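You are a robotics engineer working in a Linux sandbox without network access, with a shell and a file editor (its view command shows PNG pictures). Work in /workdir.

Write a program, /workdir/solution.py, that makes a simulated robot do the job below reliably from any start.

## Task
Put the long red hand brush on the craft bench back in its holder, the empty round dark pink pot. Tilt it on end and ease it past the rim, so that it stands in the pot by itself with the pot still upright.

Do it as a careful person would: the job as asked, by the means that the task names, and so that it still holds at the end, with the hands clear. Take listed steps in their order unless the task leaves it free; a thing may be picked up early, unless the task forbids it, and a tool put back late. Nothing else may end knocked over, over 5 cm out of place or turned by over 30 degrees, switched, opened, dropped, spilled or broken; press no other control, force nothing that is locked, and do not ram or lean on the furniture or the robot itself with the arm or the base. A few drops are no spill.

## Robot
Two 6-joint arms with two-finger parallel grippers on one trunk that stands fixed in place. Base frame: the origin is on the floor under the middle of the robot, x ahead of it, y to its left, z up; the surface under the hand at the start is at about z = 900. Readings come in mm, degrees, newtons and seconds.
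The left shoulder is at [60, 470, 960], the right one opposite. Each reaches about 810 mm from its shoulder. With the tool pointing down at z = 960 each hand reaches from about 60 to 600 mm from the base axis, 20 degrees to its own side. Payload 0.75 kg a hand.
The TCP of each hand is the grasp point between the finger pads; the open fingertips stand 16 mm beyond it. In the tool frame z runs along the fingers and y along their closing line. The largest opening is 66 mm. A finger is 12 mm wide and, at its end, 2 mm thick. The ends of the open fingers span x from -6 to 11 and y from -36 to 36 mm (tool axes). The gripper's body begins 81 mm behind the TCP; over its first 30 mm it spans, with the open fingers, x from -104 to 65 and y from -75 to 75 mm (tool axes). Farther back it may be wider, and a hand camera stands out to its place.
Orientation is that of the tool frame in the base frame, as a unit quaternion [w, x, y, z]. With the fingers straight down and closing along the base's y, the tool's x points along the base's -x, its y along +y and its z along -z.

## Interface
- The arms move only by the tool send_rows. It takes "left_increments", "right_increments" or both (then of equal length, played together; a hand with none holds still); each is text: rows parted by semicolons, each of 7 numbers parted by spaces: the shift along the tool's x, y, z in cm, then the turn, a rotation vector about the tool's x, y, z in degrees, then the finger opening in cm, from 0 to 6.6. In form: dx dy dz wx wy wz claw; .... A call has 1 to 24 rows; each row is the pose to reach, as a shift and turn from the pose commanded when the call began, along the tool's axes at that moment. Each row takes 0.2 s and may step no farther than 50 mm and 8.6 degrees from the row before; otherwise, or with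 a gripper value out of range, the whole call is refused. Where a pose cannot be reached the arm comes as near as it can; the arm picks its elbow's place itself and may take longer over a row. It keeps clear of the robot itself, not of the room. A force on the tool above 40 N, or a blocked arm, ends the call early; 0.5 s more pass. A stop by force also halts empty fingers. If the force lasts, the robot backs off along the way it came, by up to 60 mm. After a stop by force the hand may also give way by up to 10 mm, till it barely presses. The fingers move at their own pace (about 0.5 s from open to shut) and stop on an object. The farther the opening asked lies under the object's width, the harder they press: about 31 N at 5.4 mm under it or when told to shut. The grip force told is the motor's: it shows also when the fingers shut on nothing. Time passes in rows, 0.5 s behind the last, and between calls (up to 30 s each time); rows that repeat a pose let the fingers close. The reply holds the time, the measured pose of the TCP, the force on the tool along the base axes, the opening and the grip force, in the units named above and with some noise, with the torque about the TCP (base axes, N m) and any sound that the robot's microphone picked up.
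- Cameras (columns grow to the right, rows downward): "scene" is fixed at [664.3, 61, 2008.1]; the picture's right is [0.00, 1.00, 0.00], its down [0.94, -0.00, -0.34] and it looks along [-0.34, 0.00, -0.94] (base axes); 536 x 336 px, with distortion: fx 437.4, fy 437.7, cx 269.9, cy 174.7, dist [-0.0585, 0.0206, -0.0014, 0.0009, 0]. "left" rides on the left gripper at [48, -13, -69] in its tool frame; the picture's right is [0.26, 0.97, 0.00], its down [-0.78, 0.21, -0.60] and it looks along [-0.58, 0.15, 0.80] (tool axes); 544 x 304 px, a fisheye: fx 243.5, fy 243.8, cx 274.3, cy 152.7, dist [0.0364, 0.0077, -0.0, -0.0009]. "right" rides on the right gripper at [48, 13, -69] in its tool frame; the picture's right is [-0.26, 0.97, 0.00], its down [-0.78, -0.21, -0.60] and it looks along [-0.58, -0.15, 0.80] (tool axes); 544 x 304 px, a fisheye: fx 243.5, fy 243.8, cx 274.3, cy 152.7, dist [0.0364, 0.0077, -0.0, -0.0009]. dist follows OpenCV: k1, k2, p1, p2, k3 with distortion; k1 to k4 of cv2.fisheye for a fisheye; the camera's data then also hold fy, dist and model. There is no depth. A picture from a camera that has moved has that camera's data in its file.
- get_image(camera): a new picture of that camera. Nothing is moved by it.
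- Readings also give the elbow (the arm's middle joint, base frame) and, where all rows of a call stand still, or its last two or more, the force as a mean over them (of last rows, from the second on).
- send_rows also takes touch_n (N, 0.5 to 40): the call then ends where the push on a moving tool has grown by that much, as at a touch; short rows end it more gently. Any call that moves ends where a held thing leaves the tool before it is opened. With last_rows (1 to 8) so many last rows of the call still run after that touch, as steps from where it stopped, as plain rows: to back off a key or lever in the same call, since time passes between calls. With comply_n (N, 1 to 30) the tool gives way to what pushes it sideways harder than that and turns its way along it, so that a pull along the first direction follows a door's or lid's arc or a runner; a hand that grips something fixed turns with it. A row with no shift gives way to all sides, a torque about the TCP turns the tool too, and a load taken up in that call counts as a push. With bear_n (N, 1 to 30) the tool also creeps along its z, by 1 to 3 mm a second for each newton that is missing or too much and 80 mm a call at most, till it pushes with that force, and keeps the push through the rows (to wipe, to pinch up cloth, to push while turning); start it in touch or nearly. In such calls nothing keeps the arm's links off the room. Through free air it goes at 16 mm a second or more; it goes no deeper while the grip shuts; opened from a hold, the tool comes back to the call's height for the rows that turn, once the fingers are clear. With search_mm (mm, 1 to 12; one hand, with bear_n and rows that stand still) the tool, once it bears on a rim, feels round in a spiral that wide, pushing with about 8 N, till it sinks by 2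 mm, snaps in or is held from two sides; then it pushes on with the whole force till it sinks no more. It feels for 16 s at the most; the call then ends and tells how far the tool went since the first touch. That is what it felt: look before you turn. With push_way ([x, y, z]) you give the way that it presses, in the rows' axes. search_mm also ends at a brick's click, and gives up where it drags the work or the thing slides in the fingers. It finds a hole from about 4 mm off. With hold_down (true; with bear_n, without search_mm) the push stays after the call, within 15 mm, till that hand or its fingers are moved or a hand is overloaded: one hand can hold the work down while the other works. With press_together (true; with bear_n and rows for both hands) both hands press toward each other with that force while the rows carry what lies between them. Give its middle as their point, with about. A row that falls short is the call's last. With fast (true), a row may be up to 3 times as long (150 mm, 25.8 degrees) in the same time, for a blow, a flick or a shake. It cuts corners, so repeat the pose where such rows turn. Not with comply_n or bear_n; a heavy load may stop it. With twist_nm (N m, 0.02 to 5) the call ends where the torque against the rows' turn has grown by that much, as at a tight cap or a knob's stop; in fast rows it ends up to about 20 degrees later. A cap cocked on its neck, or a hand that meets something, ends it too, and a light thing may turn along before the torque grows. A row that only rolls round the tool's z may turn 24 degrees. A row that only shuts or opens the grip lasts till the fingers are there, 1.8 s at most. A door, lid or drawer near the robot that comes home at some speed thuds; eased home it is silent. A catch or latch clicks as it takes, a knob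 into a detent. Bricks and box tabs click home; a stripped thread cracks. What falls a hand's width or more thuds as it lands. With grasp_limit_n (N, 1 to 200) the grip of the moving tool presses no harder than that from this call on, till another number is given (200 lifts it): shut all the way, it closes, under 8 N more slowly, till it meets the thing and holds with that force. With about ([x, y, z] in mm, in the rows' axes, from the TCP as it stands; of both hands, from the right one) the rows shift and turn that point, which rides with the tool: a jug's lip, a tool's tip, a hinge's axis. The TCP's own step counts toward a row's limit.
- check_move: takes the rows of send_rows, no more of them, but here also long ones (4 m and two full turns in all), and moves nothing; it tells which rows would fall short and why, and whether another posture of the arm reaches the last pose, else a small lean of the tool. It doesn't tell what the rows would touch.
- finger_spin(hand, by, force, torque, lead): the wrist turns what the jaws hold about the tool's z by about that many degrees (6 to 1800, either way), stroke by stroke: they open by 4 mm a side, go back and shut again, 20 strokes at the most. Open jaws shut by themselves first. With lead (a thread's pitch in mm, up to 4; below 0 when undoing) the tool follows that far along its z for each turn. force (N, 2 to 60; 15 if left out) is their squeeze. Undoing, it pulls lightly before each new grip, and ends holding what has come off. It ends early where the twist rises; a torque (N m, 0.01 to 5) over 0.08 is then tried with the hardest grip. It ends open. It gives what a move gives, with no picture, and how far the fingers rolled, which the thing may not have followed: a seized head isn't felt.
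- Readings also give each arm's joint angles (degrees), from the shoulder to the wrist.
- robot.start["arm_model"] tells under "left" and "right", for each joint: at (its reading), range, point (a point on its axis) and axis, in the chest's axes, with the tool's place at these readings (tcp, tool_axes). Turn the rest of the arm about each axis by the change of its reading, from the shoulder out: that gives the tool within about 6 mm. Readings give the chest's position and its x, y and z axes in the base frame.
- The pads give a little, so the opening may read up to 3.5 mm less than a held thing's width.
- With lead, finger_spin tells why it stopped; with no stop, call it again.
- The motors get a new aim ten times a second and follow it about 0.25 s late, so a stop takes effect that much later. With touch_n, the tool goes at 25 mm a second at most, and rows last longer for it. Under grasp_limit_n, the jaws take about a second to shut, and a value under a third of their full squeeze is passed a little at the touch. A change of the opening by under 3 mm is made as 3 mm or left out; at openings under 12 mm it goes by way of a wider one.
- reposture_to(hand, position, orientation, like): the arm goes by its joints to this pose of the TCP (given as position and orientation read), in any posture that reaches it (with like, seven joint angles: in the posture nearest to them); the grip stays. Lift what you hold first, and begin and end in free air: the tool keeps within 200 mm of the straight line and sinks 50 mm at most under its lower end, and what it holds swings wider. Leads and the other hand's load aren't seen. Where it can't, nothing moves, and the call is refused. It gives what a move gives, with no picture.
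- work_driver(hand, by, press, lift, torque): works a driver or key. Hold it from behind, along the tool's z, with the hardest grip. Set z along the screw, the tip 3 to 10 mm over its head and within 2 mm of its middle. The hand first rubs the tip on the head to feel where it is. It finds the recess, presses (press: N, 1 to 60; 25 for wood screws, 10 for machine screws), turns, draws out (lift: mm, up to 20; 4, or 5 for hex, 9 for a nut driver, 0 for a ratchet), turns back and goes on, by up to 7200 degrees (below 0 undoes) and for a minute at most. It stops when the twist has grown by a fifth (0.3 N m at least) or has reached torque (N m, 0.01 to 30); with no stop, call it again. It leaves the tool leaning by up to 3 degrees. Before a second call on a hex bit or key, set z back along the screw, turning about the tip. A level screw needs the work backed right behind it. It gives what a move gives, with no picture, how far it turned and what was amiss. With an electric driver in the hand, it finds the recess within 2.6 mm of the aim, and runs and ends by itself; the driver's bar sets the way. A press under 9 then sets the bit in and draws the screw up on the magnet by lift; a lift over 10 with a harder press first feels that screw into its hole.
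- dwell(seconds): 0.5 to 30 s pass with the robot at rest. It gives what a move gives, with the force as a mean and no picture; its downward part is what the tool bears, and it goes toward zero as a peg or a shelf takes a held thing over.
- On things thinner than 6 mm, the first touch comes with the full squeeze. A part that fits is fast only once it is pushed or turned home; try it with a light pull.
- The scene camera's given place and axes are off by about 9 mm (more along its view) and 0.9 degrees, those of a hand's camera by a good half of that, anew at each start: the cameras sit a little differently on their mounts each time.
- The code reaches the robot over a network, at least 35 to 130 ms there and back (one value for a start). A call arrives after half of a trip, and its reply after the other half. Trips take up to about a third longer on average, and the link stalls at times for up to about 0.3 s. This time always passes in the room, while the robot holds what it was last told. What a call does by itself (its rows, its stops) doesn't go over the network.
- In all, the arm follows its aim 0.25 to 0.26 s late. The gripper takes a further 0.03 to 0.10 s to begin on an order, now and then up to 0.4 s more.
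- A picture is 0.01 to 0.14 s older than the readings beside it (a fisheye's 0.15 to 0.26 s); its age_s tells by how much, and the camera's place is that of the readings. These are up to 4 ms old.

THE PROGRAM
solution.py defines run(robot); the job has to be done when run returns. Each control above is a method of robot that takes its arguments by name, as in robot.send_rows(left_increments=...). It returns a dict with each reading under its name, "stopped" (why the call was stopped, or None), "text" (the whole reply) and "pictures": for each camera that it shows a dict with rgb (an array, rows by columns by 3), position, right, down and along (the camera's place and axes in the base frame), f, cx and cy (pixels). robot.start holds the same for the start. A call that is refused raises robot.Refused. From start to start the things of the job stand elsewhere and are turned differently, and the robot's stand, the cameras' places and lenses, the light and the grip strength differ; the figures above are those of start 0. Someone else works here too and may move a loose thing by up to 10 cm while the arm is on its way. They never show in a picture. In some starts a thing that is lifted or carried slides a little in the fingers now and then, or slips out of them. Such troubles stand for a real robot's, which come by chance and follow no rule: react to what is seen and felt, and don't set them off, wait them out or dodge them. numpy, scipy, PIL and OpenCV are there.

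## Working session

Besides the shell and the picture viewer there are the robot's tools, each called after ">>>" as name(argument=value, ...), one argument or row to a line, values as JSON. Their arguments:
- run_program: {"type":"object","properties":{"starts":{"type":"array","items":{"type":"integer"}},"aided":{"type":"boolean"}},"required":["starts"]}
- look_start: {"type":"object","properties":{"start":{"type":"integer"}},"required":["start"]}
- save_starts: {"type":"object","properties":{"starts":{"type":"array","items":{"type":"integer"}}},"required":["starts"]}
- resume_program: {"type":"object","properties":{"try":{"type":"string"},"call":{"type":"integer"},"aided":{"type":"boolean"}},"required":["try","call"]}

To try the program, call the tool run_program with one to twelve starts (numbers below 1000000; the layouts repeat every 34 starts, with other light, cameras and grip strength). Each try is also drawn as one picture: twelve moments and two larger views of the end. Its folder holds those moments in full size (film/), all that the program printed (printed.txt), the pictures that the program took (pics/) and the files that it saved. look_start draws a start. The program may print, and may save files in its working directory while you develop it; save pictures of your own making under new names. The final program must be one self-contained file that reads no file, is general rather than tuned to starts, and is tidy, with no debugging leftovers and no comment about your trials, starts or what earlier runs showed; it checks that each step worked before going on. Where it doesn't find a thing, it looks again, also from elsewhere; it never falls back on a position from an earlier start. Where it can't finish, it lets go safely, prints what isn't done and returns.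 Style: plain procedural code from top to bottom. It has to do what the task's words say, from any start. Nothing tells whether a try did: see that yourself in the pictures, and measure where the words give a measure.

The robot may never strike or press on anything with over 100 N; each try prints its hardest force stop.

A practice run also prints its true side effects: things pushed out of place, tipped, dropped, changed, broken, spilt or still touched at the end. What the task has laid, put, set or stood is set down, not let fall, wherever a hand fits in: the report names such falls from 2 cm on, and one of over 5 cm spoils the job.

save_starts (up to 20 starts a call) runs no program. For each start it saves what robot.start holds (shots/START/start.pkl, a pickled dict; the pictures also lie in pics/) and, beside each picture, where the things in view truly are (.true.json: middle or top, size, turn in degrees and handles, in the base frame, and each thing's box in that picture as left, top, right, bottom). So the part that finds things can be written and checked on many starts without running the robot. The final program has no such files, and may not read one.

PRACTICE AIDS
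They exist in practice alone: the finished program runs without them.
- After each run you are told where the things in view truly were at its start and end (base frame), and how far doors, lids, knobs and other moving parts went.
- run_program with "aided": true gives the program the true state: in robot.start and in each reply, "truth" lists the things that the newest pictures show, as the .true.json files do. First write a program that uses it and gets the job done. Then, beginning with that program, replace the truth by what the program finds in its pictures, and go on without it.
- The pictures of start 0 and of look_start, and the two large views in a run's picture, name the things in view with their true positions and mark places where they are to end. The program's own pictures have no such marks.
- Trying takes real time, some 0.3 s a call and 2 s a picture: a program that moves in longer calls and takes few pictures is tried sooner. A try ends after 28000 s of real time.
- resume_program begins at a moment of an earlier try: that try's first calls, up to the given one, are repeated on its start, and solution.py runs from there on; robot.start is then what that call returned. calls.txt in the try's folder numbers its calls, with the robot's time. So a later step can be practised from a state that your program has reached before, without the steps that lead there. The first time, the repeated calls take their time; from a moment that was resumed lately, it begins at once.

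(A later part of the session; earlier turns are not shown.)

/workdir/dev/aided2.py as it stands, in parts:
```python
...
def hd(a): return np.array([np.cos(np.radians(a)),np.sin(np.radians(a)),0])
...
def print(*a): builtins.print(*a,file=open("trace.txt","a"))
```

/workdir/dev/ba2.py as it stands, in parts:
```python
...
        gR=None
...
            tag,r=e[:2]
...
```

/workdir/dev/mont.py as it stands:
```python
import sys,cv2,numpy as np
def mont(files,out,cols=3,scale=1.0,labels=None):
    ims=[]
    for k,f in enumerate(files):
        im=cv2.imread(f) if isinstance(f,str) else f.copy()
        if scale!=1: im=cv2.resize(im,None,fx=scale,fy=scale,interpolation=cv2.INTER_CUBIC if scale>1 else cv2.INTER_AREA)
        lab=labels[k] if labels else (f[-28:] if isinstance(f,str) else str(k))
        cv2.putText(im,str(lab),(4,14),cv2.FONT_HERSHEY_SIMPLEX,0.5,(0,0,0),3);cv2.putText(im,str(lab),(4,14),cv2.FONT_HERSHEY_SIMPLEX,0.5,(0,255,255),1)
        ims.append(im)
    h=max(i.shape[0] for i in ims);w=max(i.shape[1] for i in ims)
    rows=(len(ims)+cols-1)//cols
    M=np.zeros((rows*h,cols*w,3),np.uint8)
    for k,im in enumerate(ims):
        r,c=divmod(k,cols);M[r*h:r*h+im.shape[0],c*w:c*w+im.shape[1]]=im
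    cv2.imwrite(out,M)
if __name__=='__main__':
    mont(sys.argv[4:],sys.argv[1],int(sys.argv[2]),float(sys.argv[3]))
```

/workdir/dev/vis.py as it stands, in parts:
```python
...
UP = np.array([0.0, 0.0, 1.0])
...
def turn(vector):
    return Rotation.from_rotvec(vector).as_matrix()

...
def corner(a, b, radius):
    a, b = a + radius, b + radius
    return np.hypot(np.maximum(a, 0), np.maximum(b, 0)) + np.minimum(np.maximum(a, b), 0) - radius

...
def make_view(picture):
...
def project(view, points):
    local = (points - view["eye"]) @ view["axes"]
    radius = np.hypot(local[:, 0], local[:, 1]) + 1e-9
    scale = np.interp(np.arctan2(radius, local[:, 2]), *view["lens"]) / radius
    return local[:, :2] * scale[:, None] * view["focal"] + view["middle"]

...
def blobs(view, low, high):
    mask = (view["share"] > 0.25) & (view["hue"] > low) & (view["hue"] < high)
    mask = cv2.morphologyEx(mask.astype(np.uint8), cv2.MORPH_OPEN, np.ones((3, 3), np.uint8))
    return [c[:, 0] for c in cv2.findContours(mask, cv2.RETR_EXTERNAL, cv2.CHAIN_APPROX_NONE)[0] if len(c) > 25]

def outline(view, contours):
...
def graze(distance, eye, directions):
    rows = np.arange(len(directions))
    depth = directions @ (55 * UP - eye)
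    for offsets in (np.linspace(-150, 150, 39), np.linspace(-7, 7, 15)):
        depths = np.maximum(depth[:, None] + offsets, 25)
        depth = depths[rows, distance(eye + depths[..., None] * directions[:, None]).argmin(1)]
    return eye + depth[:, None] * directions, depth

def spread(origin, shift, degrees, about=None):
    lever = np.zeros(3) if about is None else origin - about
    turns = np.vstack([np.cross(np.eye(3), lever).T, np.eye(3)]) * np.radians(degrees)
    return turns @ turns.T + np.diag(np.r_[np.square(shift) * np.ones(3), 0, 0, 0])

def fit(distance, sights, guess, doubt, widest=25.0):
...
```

```bash
cd /workdir; cat dev/aided2.py; echo ------; cat dev/ba2.py; echo -----; cat dev/ev1.py; ls runs; ls runs/006_start0 2>/dev/null | head -30
```

```text
import numpy as np, pickle
from scipy.spatial.transform import Rotation as Rot
UP=np.array([0,0,1.])
SH={'left':np.array([60,470,960.]),'right':np.array([60,-470,960.])}
RG=np.array([[-175,175],[-104,70],[2,178],[-175,175],[-105,126],[-175,175.]])
L1,L2,L3,OFF=np.hypot(300,60),300.,200.,np.degrees(np.arctan2(60,300))
def rv(v): return Rot.from_rotvec(v).as_matrix()
def tovec(R): return Rot.from_matrix(R).as_rotvec()
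def pose(r,h):
    w,x,y,z=r[h+'_orientation']; return np.array(r[h+'_position'],float),Rot.from_quat([x,y,z,w]).as_matrix()
def quat(R):
    x,y,z,w=Rot.from_matrix(R).as_quat(); return [float(w),float(x),float(y),float(z)]
def eul(s,a): return Rot.from_euler(s,a,degrees=True).as_matrix()
def fk(h,q):
    s=1 if h=='right' else -1
    F=eul('ZY',[s*q[0],q[1]+q[2]]);R=F@eul('ZYZ',[s*q[3],q[4],s*q[5]])
    return SH[h]+eul('ZY',[s*q[0],q[1]+OFF])[:,2]*L1+F[:,2]*L2+R[:,2]*L3,R
def ik(h,p,R,flip=False):
    s=1 if h=='right' else -1
    w=p-L3*R[:,2]-SH[h];d=np.linalg.norm(w)
    if d>L1+L2-.5: return None
    q1=np.degrees(np.arctan2(w[1],w[0]))
    q2=np.degrees(np.arccos(w[2]/d)-np.arccos((L1**2+d*d-L2**2)/(2*L1*d)))-OFF
    q3=np.degrees(np.arccos((d*d-L1**2-L2**2)/(2*L1*L2)))+OFF
    a,b,c=Rot.from_matrix(eul('ZY',[q1,q2+q3]).T@R).as_euler('ZYZ',degrees=True)
    if flip: a,b,c=a%360-180,-b,c%360-180
    return np.array([s*q1,q2,q3,s*a,b,s*c])
def joints(r,h): return np.delete(r[h+'_joint angles'],2)
def hd(a): return np.array([np.cos(np.radians(a)),np.sin(np.radians(a)),0])
def toolR(head,pitch): return eul('ZY',[head,180+pitch])
def line(p0,R0,p,R,step=20,astep=5):
    w=tovec(R0.T@R);n=int(max(1,np.ceil(max(np.linalg.norm(p-p0)/step,np.degrees(np.linalg.norm(w))/astep))))
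    return [(p0+(p-p0)*k/n,R0@rv(w*k/n)) for k in range(1,n+1)]
HULL=np.array([[x,y,z] for x in(-20,142) for y in(-22,22) for z in(0,60)]+[[-142,0,66]])
def run(robot):
    S={'r':robot.start};log=[('start',robot.start,None)];cmd={h:pose(robot.start,h) for h in SH}
    def truth(n): return [t for t in S['r']['truth'] if t['name']==n][0]
    def rec(tag,r,h='right'):
        S['r']=r;log.append((tag,r,dict(cmd)));b=truth('hand brush');p=truth('pen pot');qc=ik(h,*cmd[h])
        print('%-8s'%tag,r['time'],r[h+'_position'],joints(r,h),'dq',None if qc is None else (joints(r,h)-qc).round(1),'F',r[h+'_wrist_force'],r[h+'_finger_gap'],r[h+'_grip_force'],'B',b['centre'],b['yaw'],b['tilt'],b['handles'],'P',p['centre'],p['tilt'],r['stopped'])
    def pic(tag,*cams):
        for c in cams: log.append((tag,{**S['r'],**robot.get_image(camera=c)},dict(cmd)))
    def rep(tag,h,p,R):
        r=robot.reposture_to(hand=h,position=p.tolist(),orientation=quat(R),like=np.insert(ik(h,p,R),2,0).tolist());cmd[h]=(p,R);rec(tag,r,h)
    def follow(tag,h,path,claw,chunk=23,**kw):
        for i in range(0,len(path),chunk):
            part=path[i:i+chunk];p0,R0=cmd[h]
            txt='; '.join(' '.join('%.3f'%v for v in [*(R0.T@(p-p0)/10),*np.degrees(tovec(R0.T@R)),claw/10]) for p,R in part)
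            r=robot.send_rows(**{h+'_increments':txt},**kw);cmd[h]=part[-1];rec(tag,r,h)
            if r['stopped']: print(r['text']);cmd[h]=pose(r,h);return False
        return True
    def go(tag,h,p,R,claw,step=20,**kw): return follow(tag,h,line(*cmd[h],p,R,step),claw,**kw)
    def rel(tag,h,p,R,claw,step=10,**kw):
        pm,Rm=pose(S['r'],h);return go(tag,h,cmd[h][0]+p-pm,R@Rm.T@cmd[h][1],claw,step,**kw)
    def watch(tag,pot,az,dist=280,z=1170,pitch=-34):
        R=toolR(az+172,pitch)@eul('Z',0);c=np.r_[pot[:2],z]+dist*hd(az)
        rep(tag,'left',c-R@[48,-13,-69],R)
    try:
        pot=np.array(truth('pen pot')['centre']);watch('watch',pot,140)
        pic('x','scene')
        for k in range(2):
            b=truth('hand brush');yaw=b['yaw'];Rb=eul('Z',yaw);o=np.array(b['centre'])-[0,0,39]
            G=np.array([-2,0,52.]);g=o+Rb@G;R=toolR(yaw,0)
            rep('hover','right',g+[0,0,80],R);pic('hover','right')
            if np.linalg.norm(np.array(truth('hand brush')['centre'])-b['centre'])<5:break
        rel('pre','right',g+[0,0,40],R,66);pic('pre','right');rel('pre','right',g+[0,0,12],R,66);rel('at','right',g,R,66);pic('at','right')
        follow('shut','right',[cmd['right']]*2,0);pic('shut','right')
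        pm,Rm=pose(S['r'],'right');gp,gR=Rm.T@(o-pm),Rm.T@Rb
        go('lift','right',g+[0,0,50],R,0,10);pic('lift','right');go('lift','right',g+[0,0,140],R,0,10)
        arm=np.degrees(np.arctan2(*(pot-SH['right'])[1::-1]))
        def hand_for(pot,z,off=np.zeros(3)):
            n=-hd(arm-22);B=np.column_stack([-UP,np.cross(n,-UP),n]);Rh=B@gR.T
            return np.r_[pot[:2],z]+B@off-B@[142,0,30]-Rh@gp,Rh
        pf,Rf=hand_for(pot-130*hd(arm),1035);q0=ik('right',*cmd['right']);q1=ik('right',pf,Rf);print(q0,q1)
        n=int(abs(q1-q0)[3:].sum()/7)+10;path=[]
        for s in np.arange(1,n+1)/n:
            Rs=fk('right',q0+s*(q1-q0))[1];p=cmd['right'][0]*(1-s)+pf*s;p[2]=1040-5*s-((HULL@gR.T+gp)@Rs.T)[:,2].min();path.append((p,Rs))
        follow('turn','right',path,0,chunk=8);pic('turned','right','left','scene')
        pot=np.array(truth('pen pot')['centre'])
        go('over','right',*hand_for(pot,1045),0);pic('over','right','left','scene')
        watch('watch',pot,100);pic('over','left')
        watch('watch',pot,120);pic('over','left')
        def tiperr():
            b=truth('hand brush');c=np.array(b['centre']);hv=np.array(b['handles'][0])-c
            pm,Rm=pose(S['r'],'right');B=Rm@gR;v=B@[-85,0,24]
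            B=rv(np.cross(v,hv)/np.linalg.norm(v)/np.linalg.norm(hv))@B
            return Rm.T@(c-B@[0,0,39]-pm),Rm.T@B
        for z in (1030,1022,1018,1000,985):
            gp,gR=tiperr();pot=np.array(truth('pen pot')['centre'])
            rel('in%d'%z,'right',*hand_for(pot,z),0);z in(1018,985,945,903) and pic('in','left')
        if PROBE:
            for u in ([0,0,1],[0,0,-1],[0,1,0],[0,-1,0]):
                pot=np.array(truth('pen pot')['centre'])
                for d in range(4,40,3):
                    rel('probe%d'%d,'right',*hand_for(pot,985,np.array(u)*d),0)
                    if np.linalg.norm(pot-truth('pen pot')['centre'])>1.5:break
                pic('probe','left')
            pot=np.array(truth('pen pot')['centre']);rel('back','right',*hand_for(pot,985),0)
        for z in (965,945,925,915,908,903):
            gp,gR=tiperr();pot=np.array(truth('pen pot')['centre'])
            rel('in%d'%z,'right',*hand_for(pot,z),0);z in(1018,985,945,903) and pic('in','left')
        pic('in','right','scene')
        follow('open','right',[cmd['right']]*3,46);pic('open','left')
        follow('open','right',[cmd['right']]*3,66);pic('open','left')
        p,R=cmd['right'];go('away','right',p-R[:,2]*110+UP*10,R,66,10)
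        rec('end',robot.dwell(seconds=2));pic('end','left','right','scene')
    finally: pickle.dump(log,open('log.pkl','wb'))
PROBE=False
import builtins
def print(*a): builtins.print(*a,file=open("trace.txt","a"))
------
import os;os.environ['OMP_NUM_THREADS']=os.environ['OPENBLAS_NUM_THREADS']='1'
import sys,glob,json;sys.path.insert(0,'dev')
from lib1 import *
import vis;from vis import *
from mont import mont
def true_brush(r,gR):
    b=[t for t in r['truth'] if t['name']=='hand brush'][0];c=np.array(b['centre']);hv=np.array(b['handles'][0])-c
    B=euler('Z',b['yaw']) if gR is None else pose(r,'right')[1]@gR
    for _ in range(3):
        v=B@[-84.6,0,24];B=rv(np.cross(v,hv)/np.linalg.norm(v)/np.linalg.norm(hv))@B
    return c-B@[0,0,39],B
def true_pot(r): return np.array([t for t in r['truth'] if t['name']=='pen pot'][0]['centre'])-55*UP,np.eye(3)
def load(pats):
    for d in sorted(sum((glob.glob(p) for p in pats),[])):
        gR=None
        for e in pickle.load(open(d+'/log.pkl','rb')):
            tag,r=e[:2]
            if tag=='shut' and gR is None: gR=pose(r,'right')[1].T@true_brush(r,None)[1]
            for cam,p in r['pictures'].items(): yield d,tag,cam,p,true_brush(r,gR),true_pot(r)
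def adjust(D,dist,arrs,free,sig):
    base=[a.copy() for a in arrs]
    for it in range(8):
        n=len(free);H=np.eye(n)/sig**2;b=np.array([arrs[a][i]-base[a][i] for a,i in free])/sig**2;tot=[]
        for v in D:
            v['pose'],ms,_,_=fit(dist,[(v['v'],v['o'])],v.setdefault('P',v['pose']),v['doubt'],25);v['e']=e=ms[0]
            o,A=v['pose'];d,fr=v['o'];P,t=graze(dist,(v['v']['eye']-o)@A,d@A);f=v['v']['focal'][0]/t
            G=np.stack([dist(P+u)-dist(P-u) for u in np.eye(3)/2],1)@A.T;G-=d*(G*d).sum(1)[:,None];Jp=np.c_[G,np.cross(P@A.T,G)]*f[:,None]
            Js=[];e0=dist(P)
            for a,i in free: arrs[a][i]+=.1;Js.append((dist(P)-e0)*10*f);arrs[a][i]-=.1
            Js=np.array(Js).T;w=np.where(fr|(e>0),1,.2)/(1+e**2)**2
            Hpp=Jp.T@(Jp*w[:,None])+np.linalg.inv(v['doubt']);Hsp=Js.T@(Jp*w[:,None])
            H+=Js.T@(Js*w[:,None])-Hsp@np.linalg.solve(Hpp,Hsp.T);b+=Js.T@(w*e);tot.append(np.median(abs(e[fr&(abs(e)<3)])))
        for (a,i),dx in zip(free,-np.linalg.solve(H,b)): arrs[a][i]+=dx
        print(it,len(D),np.round(np.nanmean(tot),3))
    for a in arrs: print(a.round(1).tolist())
if __name__=='__main__':
    DB=[];DP=[]
    for k,(d,tag,cam,p,B,P) in enumerate(load(['runs/005_*','runs/006_*'])):
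        if cam=='scene' or tag=='start' and cam=='left':continue
        if (cam=='right' and tag in('start','hover','pre') or cam=='left' and tag in('turned','over','end')):
            v=make_view(p);DB.append(dict(v=v,p=p,o=outline(v,blobs(v,-1,.08)),pose=B,doubt=spread(B[0],6,3,v['eye'])+spread(B[0],1,2)))
        if cam=='left' and tag in('turned','over'):
            v=make_view(p);DP.append(dict(v=v,p=p,o=outline(v,blobs(v,.04,1)),pose=P,doubt=spread(P[0],6,3,v['eye'])))
    adjust(DP,pot_distance,[POT],[(0,1),(0,2)],2)
    free=[(a,(i,j)) for a in(0,1) for i in range(5) for j in(1,2,3)]+[(0,(0,0)),(1,(4,0)),(2,0),(2,1)]
    for f in [(0,(0,3)),(0,(1,3))]: free.remove(f)
    adjust(DB,brush_distance,[BLOCK,HANDLE,ROUND],free,1)
    ims=[]
    for v in DB[3:40:6]+DP[1:12:5]:
        im=cv2.resize(v['p']['rgb'][:,:,::-1],None,fx=1,fy=1)
        for p,g,e in zip(project(v['v'],v['v']['eye']+v['o'][0]),v['o'][1],v['e']): cv2.circle(im,tuple(((p+.5)*1).astype(int)),0,(255,0,0) if not g else (0,255,0) if abs(e)<1 else (0,255,255),-1)
        ims.append(im)
    mont(ims[:9],'dev/m1.png',3)
-----
from ba2 import *
import time
def pd_lip(points):
    r,z=np.hypot(points[...,0],points[...,1]),points[...,2]
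    lip=np.hypot(np.maximum(r-47.6,0),z-108)-2
    return np.minimum(lip,corner(r-43.3-.05*z,np.maximum(-2.5-z,z-110),0.5))
def pd_cone(points):
    r,z=np.hypot(points[...,0],points[...,1]),points[...,2]
    return corner(r-43.3-.053*z,np.maximum(-2.5-z,z-110),0.5)
TIP=np.array([142,0,32.])
data=[x for x in load(['runs/005_*','runs/006_*']) if x[2]=='left' and x[1] in('turned','over','in','end') and 'start5' not in x[0]]
for pd in (pd_lip,pd_cone):
  out={};two={}
  for d,tag,cam,p,B,P in data:
    v=make_view(p);(o,A),ms,c,_=fit(pd,[(v,outline(v,blobs(v,.04,1)))],P,spread(P[0],10,3,v['eye']))
    A=turn(np.cross(UP,A[:,2]));v['eye']=P[0]+A.T@(v['eye']-o);v['axes']=A.T@v['axes']
    s=(v,outline(v,blobs(v,-1,.08)));g=B[0]+B[1]@[0,0,52]
    rng=np.random.default_rng(len(out.get(tag,[])));W=turn(np.radians(rng.normal(0,3,3)));G=(g+W@(B[0]-g)+rng.normal(0,8,3),W@B[1])
    (o,A),ms,c,_=fit(brush_distance,[s],G,spread(G[0],10,4,g))
    u=(P[0]-v['eye'])*[1,1,0];u/=np.linalg.norm(u);F=np.array([np.cross(UP,u),u,UP])
    er=lambda o,A:np.r_[F@(o+A@TIP-B[0]-B[1]@TIP),np.degrees(F@(A[:,0]-B[1][:,0]))[:2]]
    z=(B[0]+B[1]@TIP)[2]
    out.setdefault(tag if tag!='in' else 'in%d'%(z//50*50),[]).append(np.r_[er(o,A),(abs(ms[0])<1.2).sum()])
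    if tag=='over':
        two.setdefault(d,[]).append(s)
        if len(two[d])==2:
            (o,A),ms,c,_=fit(brush_distance,two[d],G,spread(G[0],10,4,g));out.setdefault('two',[]).append(np.r_[er(o,A),0])
  np.set_printoptions(suppress=True,linewidth=200)
  for k,e in out.items():
    e=np.array(e);print(pd.__name__,k,len(e),'med',np.median(e,0).round(1),'std',e.std(0).round(1),'max',abs(e).max(0).round(1))
003_start0
004_start0
004_start17
005_start1
005_start10
005_start11
005_start12
005_start14
005_start15
005_start19
005_start20
005_start3
005_start5
005_start6
005_start9
006_start1
006_start1001
006_start12
006_start14
006_start2002
006_start3003
006_start4005
006_start6
```

```bash
cd /workdir; cat dev/mont.py; cat > dev/ev2.py <<'EOF'
from ba2 import *
def pd(points):
    r,z=np.hypot(points[...,0],points[...,1]),points[...,2]
    return corner(r-43.3-.053*z,np.maximum(-2.5-z,z-110),0.5)
TIP=np.array([142,0,32.])
np.set_printoptions(suppress=True,linewidth=200)
data=[x for x in load(['runs/006_*']) if x[2]=='left' and x[1] in('turned','over','in')]
ims=[]
for k,(d,tag,cam,p,B,P) in enumerate(data):
    v=make_view(p);(o,A),ms,c,_=fit(pd,[(v,outline(v,blobs(v,.04,1)))],P,spread(P[0],10,3,v['eye']))
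    A=turn(np.cross(UP,A[:,2]));v['eye']=P[0]+A.T@(v['eye']-o);v['axes']=A.T@v['axes']
    s=(v,outline(v,blobs(v,-1,.08)));g=B[0]+B[1]@[0,0,52]
    (o,A),ms,c,_=fit(brush_distance,[s],B,spread(B[0],10,4,g))
    u=(P[0]-v['eye'])*[1,1,0];u/=np.linalg.norm(u);F=np.array([np.cross(UP,u),u,UP])
    er=lambda o,A:np.r_[F@(o+A@TIP-B[0]-B[1]@TIP),np.degrees(F@(A[:,0]-B[1][:,0]))[:2]]
    if k<24: print(d[-9:],tag,er(o,A).round(1),len(ms[0]),(abs(ms[0])<1.2).sum(),round(c,1))
    if k in (0,1,2,3,4,5):
        im=cv2.resize(p['rgb'][:,:,::-1],None,fx=2,fy=2)
        for q,g,e in zip(project(v,v['eye']+s[1][0]),s[1][1],ms[0]): cv2.circle(im,tuple(((q+.5)*2).astype(int)),1,(255,0,0) if not g else (0,255,0) if abs(e)<1 else (0,255,255),-1)
        ims.append(im[:,250:850])
mont(ims,'dev/m1.png',3)
EOF
python dev/ev2.py
```

```text
import sys,cv2,numpy as np
def mont(files,out,cols=3,scale=1.0,labels=None):
    ims=[]
    for k,f in enumerate(files):
        im=cv2.imread(f) if isinstance(f,str) else f.copy()
        if scale!=1: im=cv2.resize(im,None,fx=scale,fy=scale,interpolation=cv2.INTER_CUBIC if scale>1 else cv2.INTER_AREA)
        lab=labels[k] if labels else (f[-28:] if isinstance(f,str) else str(k))
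        cv2.putText(im,str(lab),(4,14),cv2.FONT_HERSHEY_SIMPLEX,0.5,(0,0,0),3);cv2.putText(im,str(lab),(4,14),cv2.FONT_HERSHEY_SIMPLEX,0.5,(0,255,255),1)
        ims.append(im)
    h=max(i.shape[0] for i in ims);w=max(i.shape[1] for i in ims)
    rows=(len(ims)+cols-1)//cols
    M=np.zeros((rows*h,cols*w,3),np.uint8)
    for k,im in enumerate(ims):
        r,c=divmod(k,cols);M[r*h:r*h+im.shape[0],c*w:c*w+im.shape[1]]=im
    cv2.imwrite(out,M)
if __name__=='__main__':
    mont(sys.argv[4:],sys.argv[1],int(sys.argv[2]),float(sys.argv[3]))
06_start1 turned [-5.4 -2.3  3.5 -0.9 -0.9] 245 69 0.6
06_start1 over [ 1.  -0.1  5.9  0.7  5.1] 265 158 5.3
06_start1 over [ 0.3 -3.6  3.5 -0.4  0.9] 317 115 4.5
06_start1 over [  36.  -145.8    1.1    9.7  -19.4] 275 35 123.8
06_start1 in [-0.5 -0.1  3.9 -0.6  4.6] 261 175 12.1
06_start1 in [  40.3 -101.4   -8.7    9.1  -14.9] 322 28 55.0
06_start1 in [ 51.  -67.5  13.9  14.2  -5.5] 296 42 45.0
06_start1 in [ 52.3 -56.6  13.2  12.4  -1.1] 262 29 39.6
start1001 turned [-0.8 -1.7  1.5 -0.3  0.1] 169 77 0.1
start1001 over [0.6 7.9 3.1 0.3 7.4] 219 164 4.6
start1001 over [ 3.7 -0.9  4.9  0.7  0.4] 198 112 0.8
start1001 over [ 0.3  5.   6.4 -0.2  3.2] 220 156 9.2
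start1001 in [ 0.1  3.5  7.5 -0.3  3.1] 207 170 9.5
start1001 in [-2.4  3.   8.6 -1.5  5.4] 225 185 14.5
start1001 in [-2.8 25.  -1.4 -1.2  9.2] 193 151 10.8
start1001 in [-6.6 29.5  1.3 -1.9  9.9] 160 121 6.8
6_start12 turned [ 97.2 -59.2 -28.3  15.   -7.2] 197 20 82.9
6_start12 over [  -1.8 -123.6  -20.    -0.5  -22.5] 317 110 90.1
6_start12 over [-1.8  6.6  3.4 -0.8  2.7] 196 137 27.7
6_start12 over [ 0.4 11.9 -0.9 -0.1  7.4] 295 154 5.2
6_start12 in [ 0.9  8.9 -3.7 -0.3  7.2] 320 144 6.2
6_start12 in [-0.3  1.8  7.2 -0.7  6.3] 301 178 8.5
6_start12 in [-0.9  4.2 -1.1 -0.9  6.7] 322 160 6.7
6_start12 in [ -7.3 -31.4   9.8  -1.4  -2.2] 270 101 17.4
```

View /workdir/dev/m1.png

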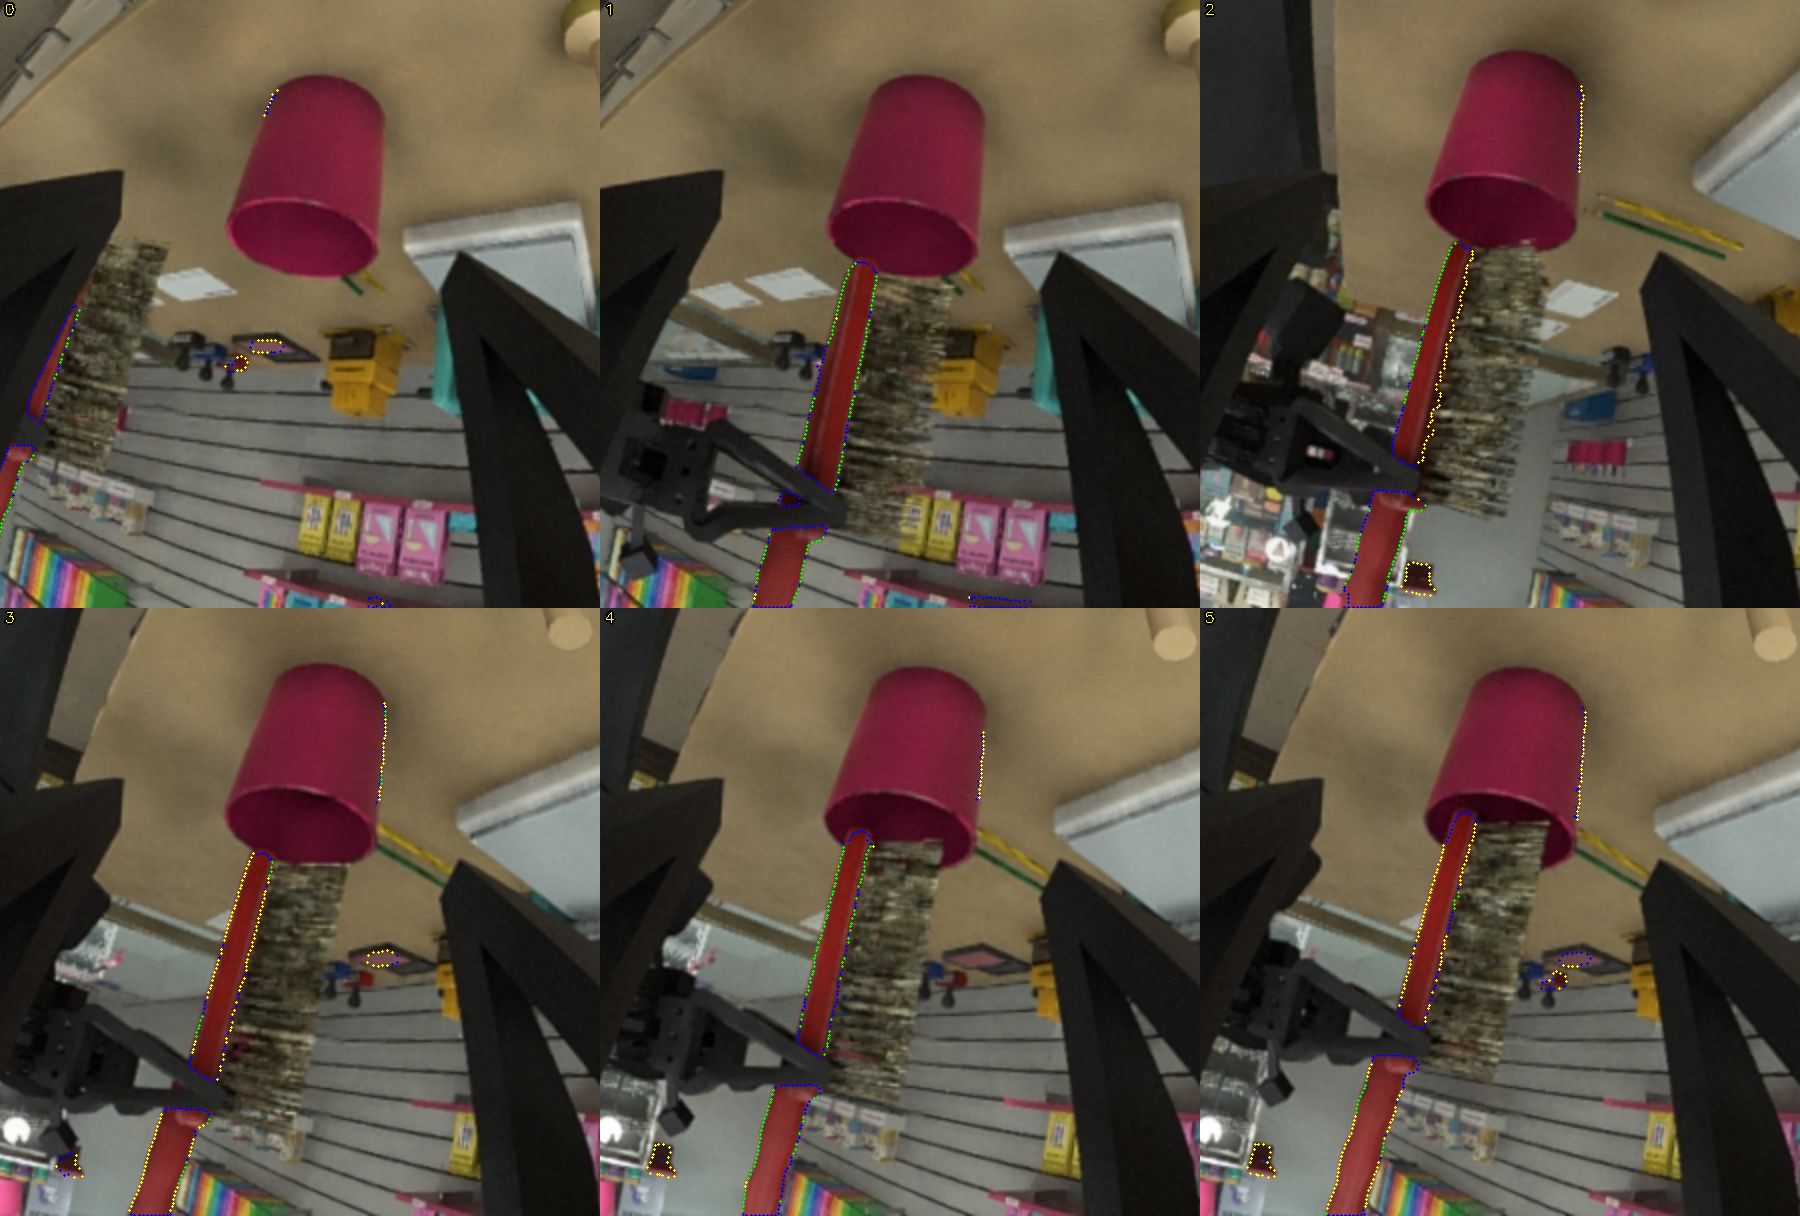

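```bash
cd /workdir; cat > dev/v1.py <<'EOF'
from ba2 import *
data=[x for x in load(['runs/006_*']) if x[2]=='right' and x[1] in('over','in')]
ims=[x[3]['rgb'][:,:,::-1] for x in data[:12]]
mont(ims,'dev/m1.png',3,labels=[x[0][-9:]+x[1] for x in data[:12]])
EOF
python dev/v1.py
```

```text
(no output)
```

View /workdir/dev/m1.png

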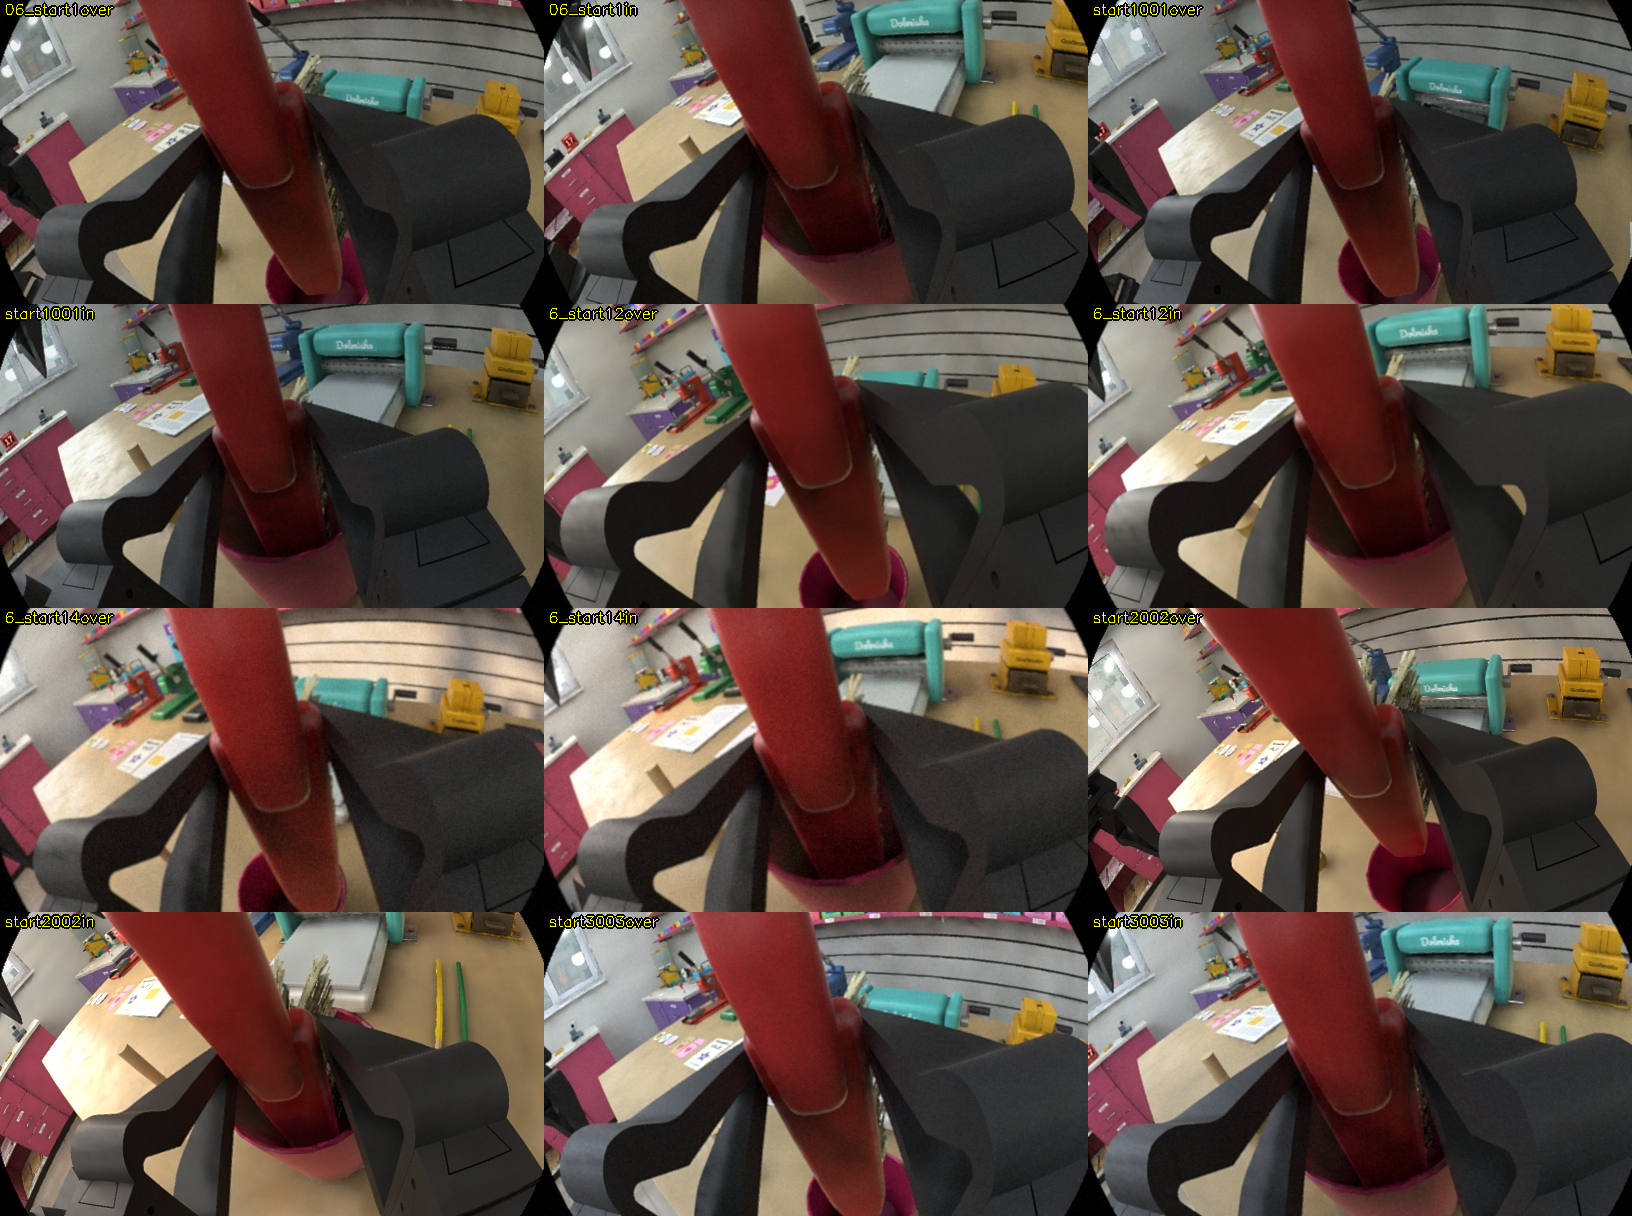

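```bash
cd /workdir; cat > dev/ev3.py <<'EOF'
from ba2 import *
import time,itertools
def pd(points):
    r,z=np.hypot(points[...,0],points[...,1]),points[...,2]
    return corner(r-43.3-.053*z,np.maximum(-2.5-z,z-110),0.5)
def blobs2(view, low, high, size=5):
    mask = (view["share"] > 0.25) & (view["hue"] > low) & (view["hue"] < high)
    mask = cv2.morphologyEx(mask.astype(np.uint8), cv2.MORPH_OPEN, cv2.getStructuringElement(cv2.MORPH_ELLIPSE,(size,size)))
    return [c[:, 0] for c in cv2.findContours(mask, cv2.RETR_EXTERNAL, cv2.CHAIN_APPROX_NONE)[0] if len(c) > 25 and cv2.contourArea(c)>2*len(c)]
def fit2(distance, sights, guess, doubt, widest=25.0,W=1,pw=2,inw=0.2,br=False,last=1.0):
    change, weight_of_guess = np.zeros(6), np.linalg.inv(doubt)
    for width in np.r_[np.geomspace(widest, last, 14), last*np.ones(4)]:
        origin, axes = guess[0] + change[:3], turn(change[3:]) @ guess[1]
        normal_matrix, pull, misses = weight_of_guess.copy(), weight_of_guess @ change, []
        for view, (directions, free) in sights:
            eye=(view["eye"] - origin) @ axes
            points, depth = graze(distance, eye, directions @ axes)
            slope = np.stack([distance(points + d) - distance(points - d) for d in np.eye(3) / 2], 1) @ axes.T
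            slope -= directions * (slope * directions).sum(1)[:, None]
            scale = view["focal"][0] / depth
            miss = distance(points) * scale
            jacobian = -np.c_[slope, np.cross(points @ axes.T, slope)] * scale[:, None]
            if br:
                dl=directions@axes;t=(45-eye[2])/dl[:,2];h=eye+t[:,None]*dl
                free=free&~((eye[2]<45)&(abs(h[:,1])<24)&(h[:,0]>-17))
            weight = np.where(free | (miss > 0), 1, inw) / (1 + (miss / width) ** 2) ** 2 / width**pw * W
            normal_matrix += jacobian.T @ (jacobian * weight[:, None])
            pull += jacobian.T @ (weight * miss)
            misses.append(miss)
        change -= np.linalg.solve(normal_matrix, pull)
    return (origin, axes), misses, change @ weight_of_guess @ change, np.linalg.inv(normal_matrix)
TIP=np.array([142,0,32.])
np.set_printoptions(suppress=True,linewidth=200)
if __name__=='__main__':
  data=[x for x in load(['runs/005_*','runs/006_*']) if x[2]=='left' and x[1] in('over',) and 'start5' not in x[0]]
  D={}
  for k,(d,tag,cam,p,B,P) in enumerate(data):
    v=make_view(p);(o,A),ms,c,_=fit(pd,[(v,outline(v,blobs(v,.04,1)))],P,spread(P[0],10,3,v['eye']))
    A=turn(np.cross(UP,A[:,2]));v['eye']=P[0]+A.T@(v['eye']-o);v['axes']=A.T@v['axes']
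    D.setdefault(d,[]).append(((v,outline(v,blobs2(v,-1,.08,3))),B,P))
  for W,pw,inw,br in [(1,1,.2,0),(1,2,.2,0),(.3,2,.2,0),(.3,2,.2,1),(.3,2,1,1),(.3,1.5,.2,1),(.1,1.5,.2,1),(.1,1,.2,1)]:
    E=[];E1=[];t=time.time()
    for k,(d,L) in enumerate(D.items()):
      if len(L)<2: continue
      _,B,P=L[0];g=B[0]+B[1]@[0,0,52]
      for j in range(3):
        rng=np.random.default_rng(k*10+j);Wr=turn(np.radians(rng.normal(0,3,3)));G=(g+Wr@(B[0]-g)+rng.normal(0,8,3),Wr@B[1])
        u=-hd(120);F=np.array([np.cross(UP,u),u,UP])
        er=lambda o,A:np.r_[F@(o+A@TIP-B[0]-B[1]@TIP),np.degrees(F@(A[:,0]-B[1][:,0]))[:2]]
        (o,A),ms,c,_=fit2(brush_distance,[L[0][0],L[1][0]],G,spread(G[0],10,4,g),25,W,pw,inw,br);E.append(er(o,A))
        (o,A),ms,c,_=fit2(brush_distance,[L[0][0]],G,spread(G[0],10,4,g),25,W,pw,inw,br)
        u=-hd(140);F=np.array([np.cross(UP,u),u,UP]);E1.append(er(o,A))
    for e in (E,E1):
      e=np.array(e);print(W,pw,inw,br,len(e),'med',np.median(e,0).round(1),'std',e.std(0).round(1),'max',abs(e).max(0).round(1),round((time.time()-t)/len(e),2))
EOF
python dev/ev3.py
```

```text
1 1 0.2 0 57 med [-0.1  4.2  2.4  0.4 -0.1] std [1.9 7.4 2.7 0.5 1.9] max [ 6.8 26.1 11.4  2.1  5.9] 0.09
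1 1 0.2 0 57 med [-0.1  0.4  3.4  0.   6.3] std [1.9 5.1 2.3 0.6 2. ] max [ 3.4 13.5  8.9  1.8  9.2] 0.09
1 2 0.2 0 57 med [0.3 3.9 1.7 0.5 0. ] std [2.1 6.4 3.6 0.6 1.9] max [ 6.7 18.5 19.3  2.2  6.7] 0.1
1 2 0.2 0 57 med [-0.7  0.6  3.2  0.   6.1] std [2.  5.9 3.6 0.6 2. ] max [ 6.6 21.2 13.7  1.8  9.3] 0.1
0.3 2 0.2 0 57 med [ 1.   3.   1.8  0.5 -0.1] std [2.8 7.1 4.2 0.7 2. ] max [ 6.7 19.  19.3  2.2  6.7] 0.1
0.3 2 0.2 0 57 med [-0.1 -1.1  1.6  0.3  2.4] std [2.1 8.8 5.1 0.6 2.8] max [ 8.3 19.5 18.8  1.6  8. ] 0.1
0.3 2 0.2 1 57 med [1.3 4.  1.6 0.5 0.2] std [1.5 2.7 3.6 0.3 1. ] max [ 6.3  9.  14.3  1.   2.7] 0.1
0.3 2 0.2 1 57 med [-0.1 -1.1  1.6  0.3  2.4] std [2.1 8.8 5.1 0.6 2.8] max [ 8.3 19.5 18.8  1.6  8. ] 0.1
0.3 2 1 1 57 med [ 1.   3.1  2.8  0.4 -0.1] std [2.6 6.7 4.7 0.7 2. ] max [ 7.6 19.4 19.4  2.3  6.7] 0.1
0.3 2 1 1 57 med [-0.4  0.3  2.1  0.4  3. ] std [2.2 9.1 5.5 0.6 3. ] max [ 9.2 19.2 22.3  1.5  8.5] 0.1
0.3 1.5 0.2 1 57 med [1.3 4.  1.6 0.5 0.2] std [1.5 2.6 3.2 0.3 1. ] max [ 6.1  8.8 14.3  1.1  2.7] 0.1
0.3 1.5 0.2 1 57 med [-0.4 -1.   1.7  0.4  2.7] std [2.1 8.6 4.5 0.6 2.8] max [ 7.6 19.6 15.7  1.6  8.1] 0.1
0.1 1.5 0.2 1 57 med [1.4 4.2 1.3 0.5 0.3] std [1.7 2.7 4.4 0.3 0.9] max [ 9.   9.6 17.   1.2  3. ] 0.1
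0.1 1.5 0.2 1 57 med [-0.1 -1.2  0.9  0.4  0.1] std [ 2.6 11.1  6.2  0.7  3.1] max [10.  31.7 17.6  1.9  7.2] 0.1
0.1 1 0.2 1 57 med [1.4 4.  1.4 0.5 0.3] std [1.7 2.8 3.8 0.3 0.9] max [ 8.9  9.3 15.8  1.3  3. ] 0.1
0.1 1 0.2 1 57 med [ 0.  -1.2  0.7  0.5  0.1] std [ 2.4 10.6  5.4  0.6  3. ] max [10.  21.  17.9  1.7  7.1] 0.1
```

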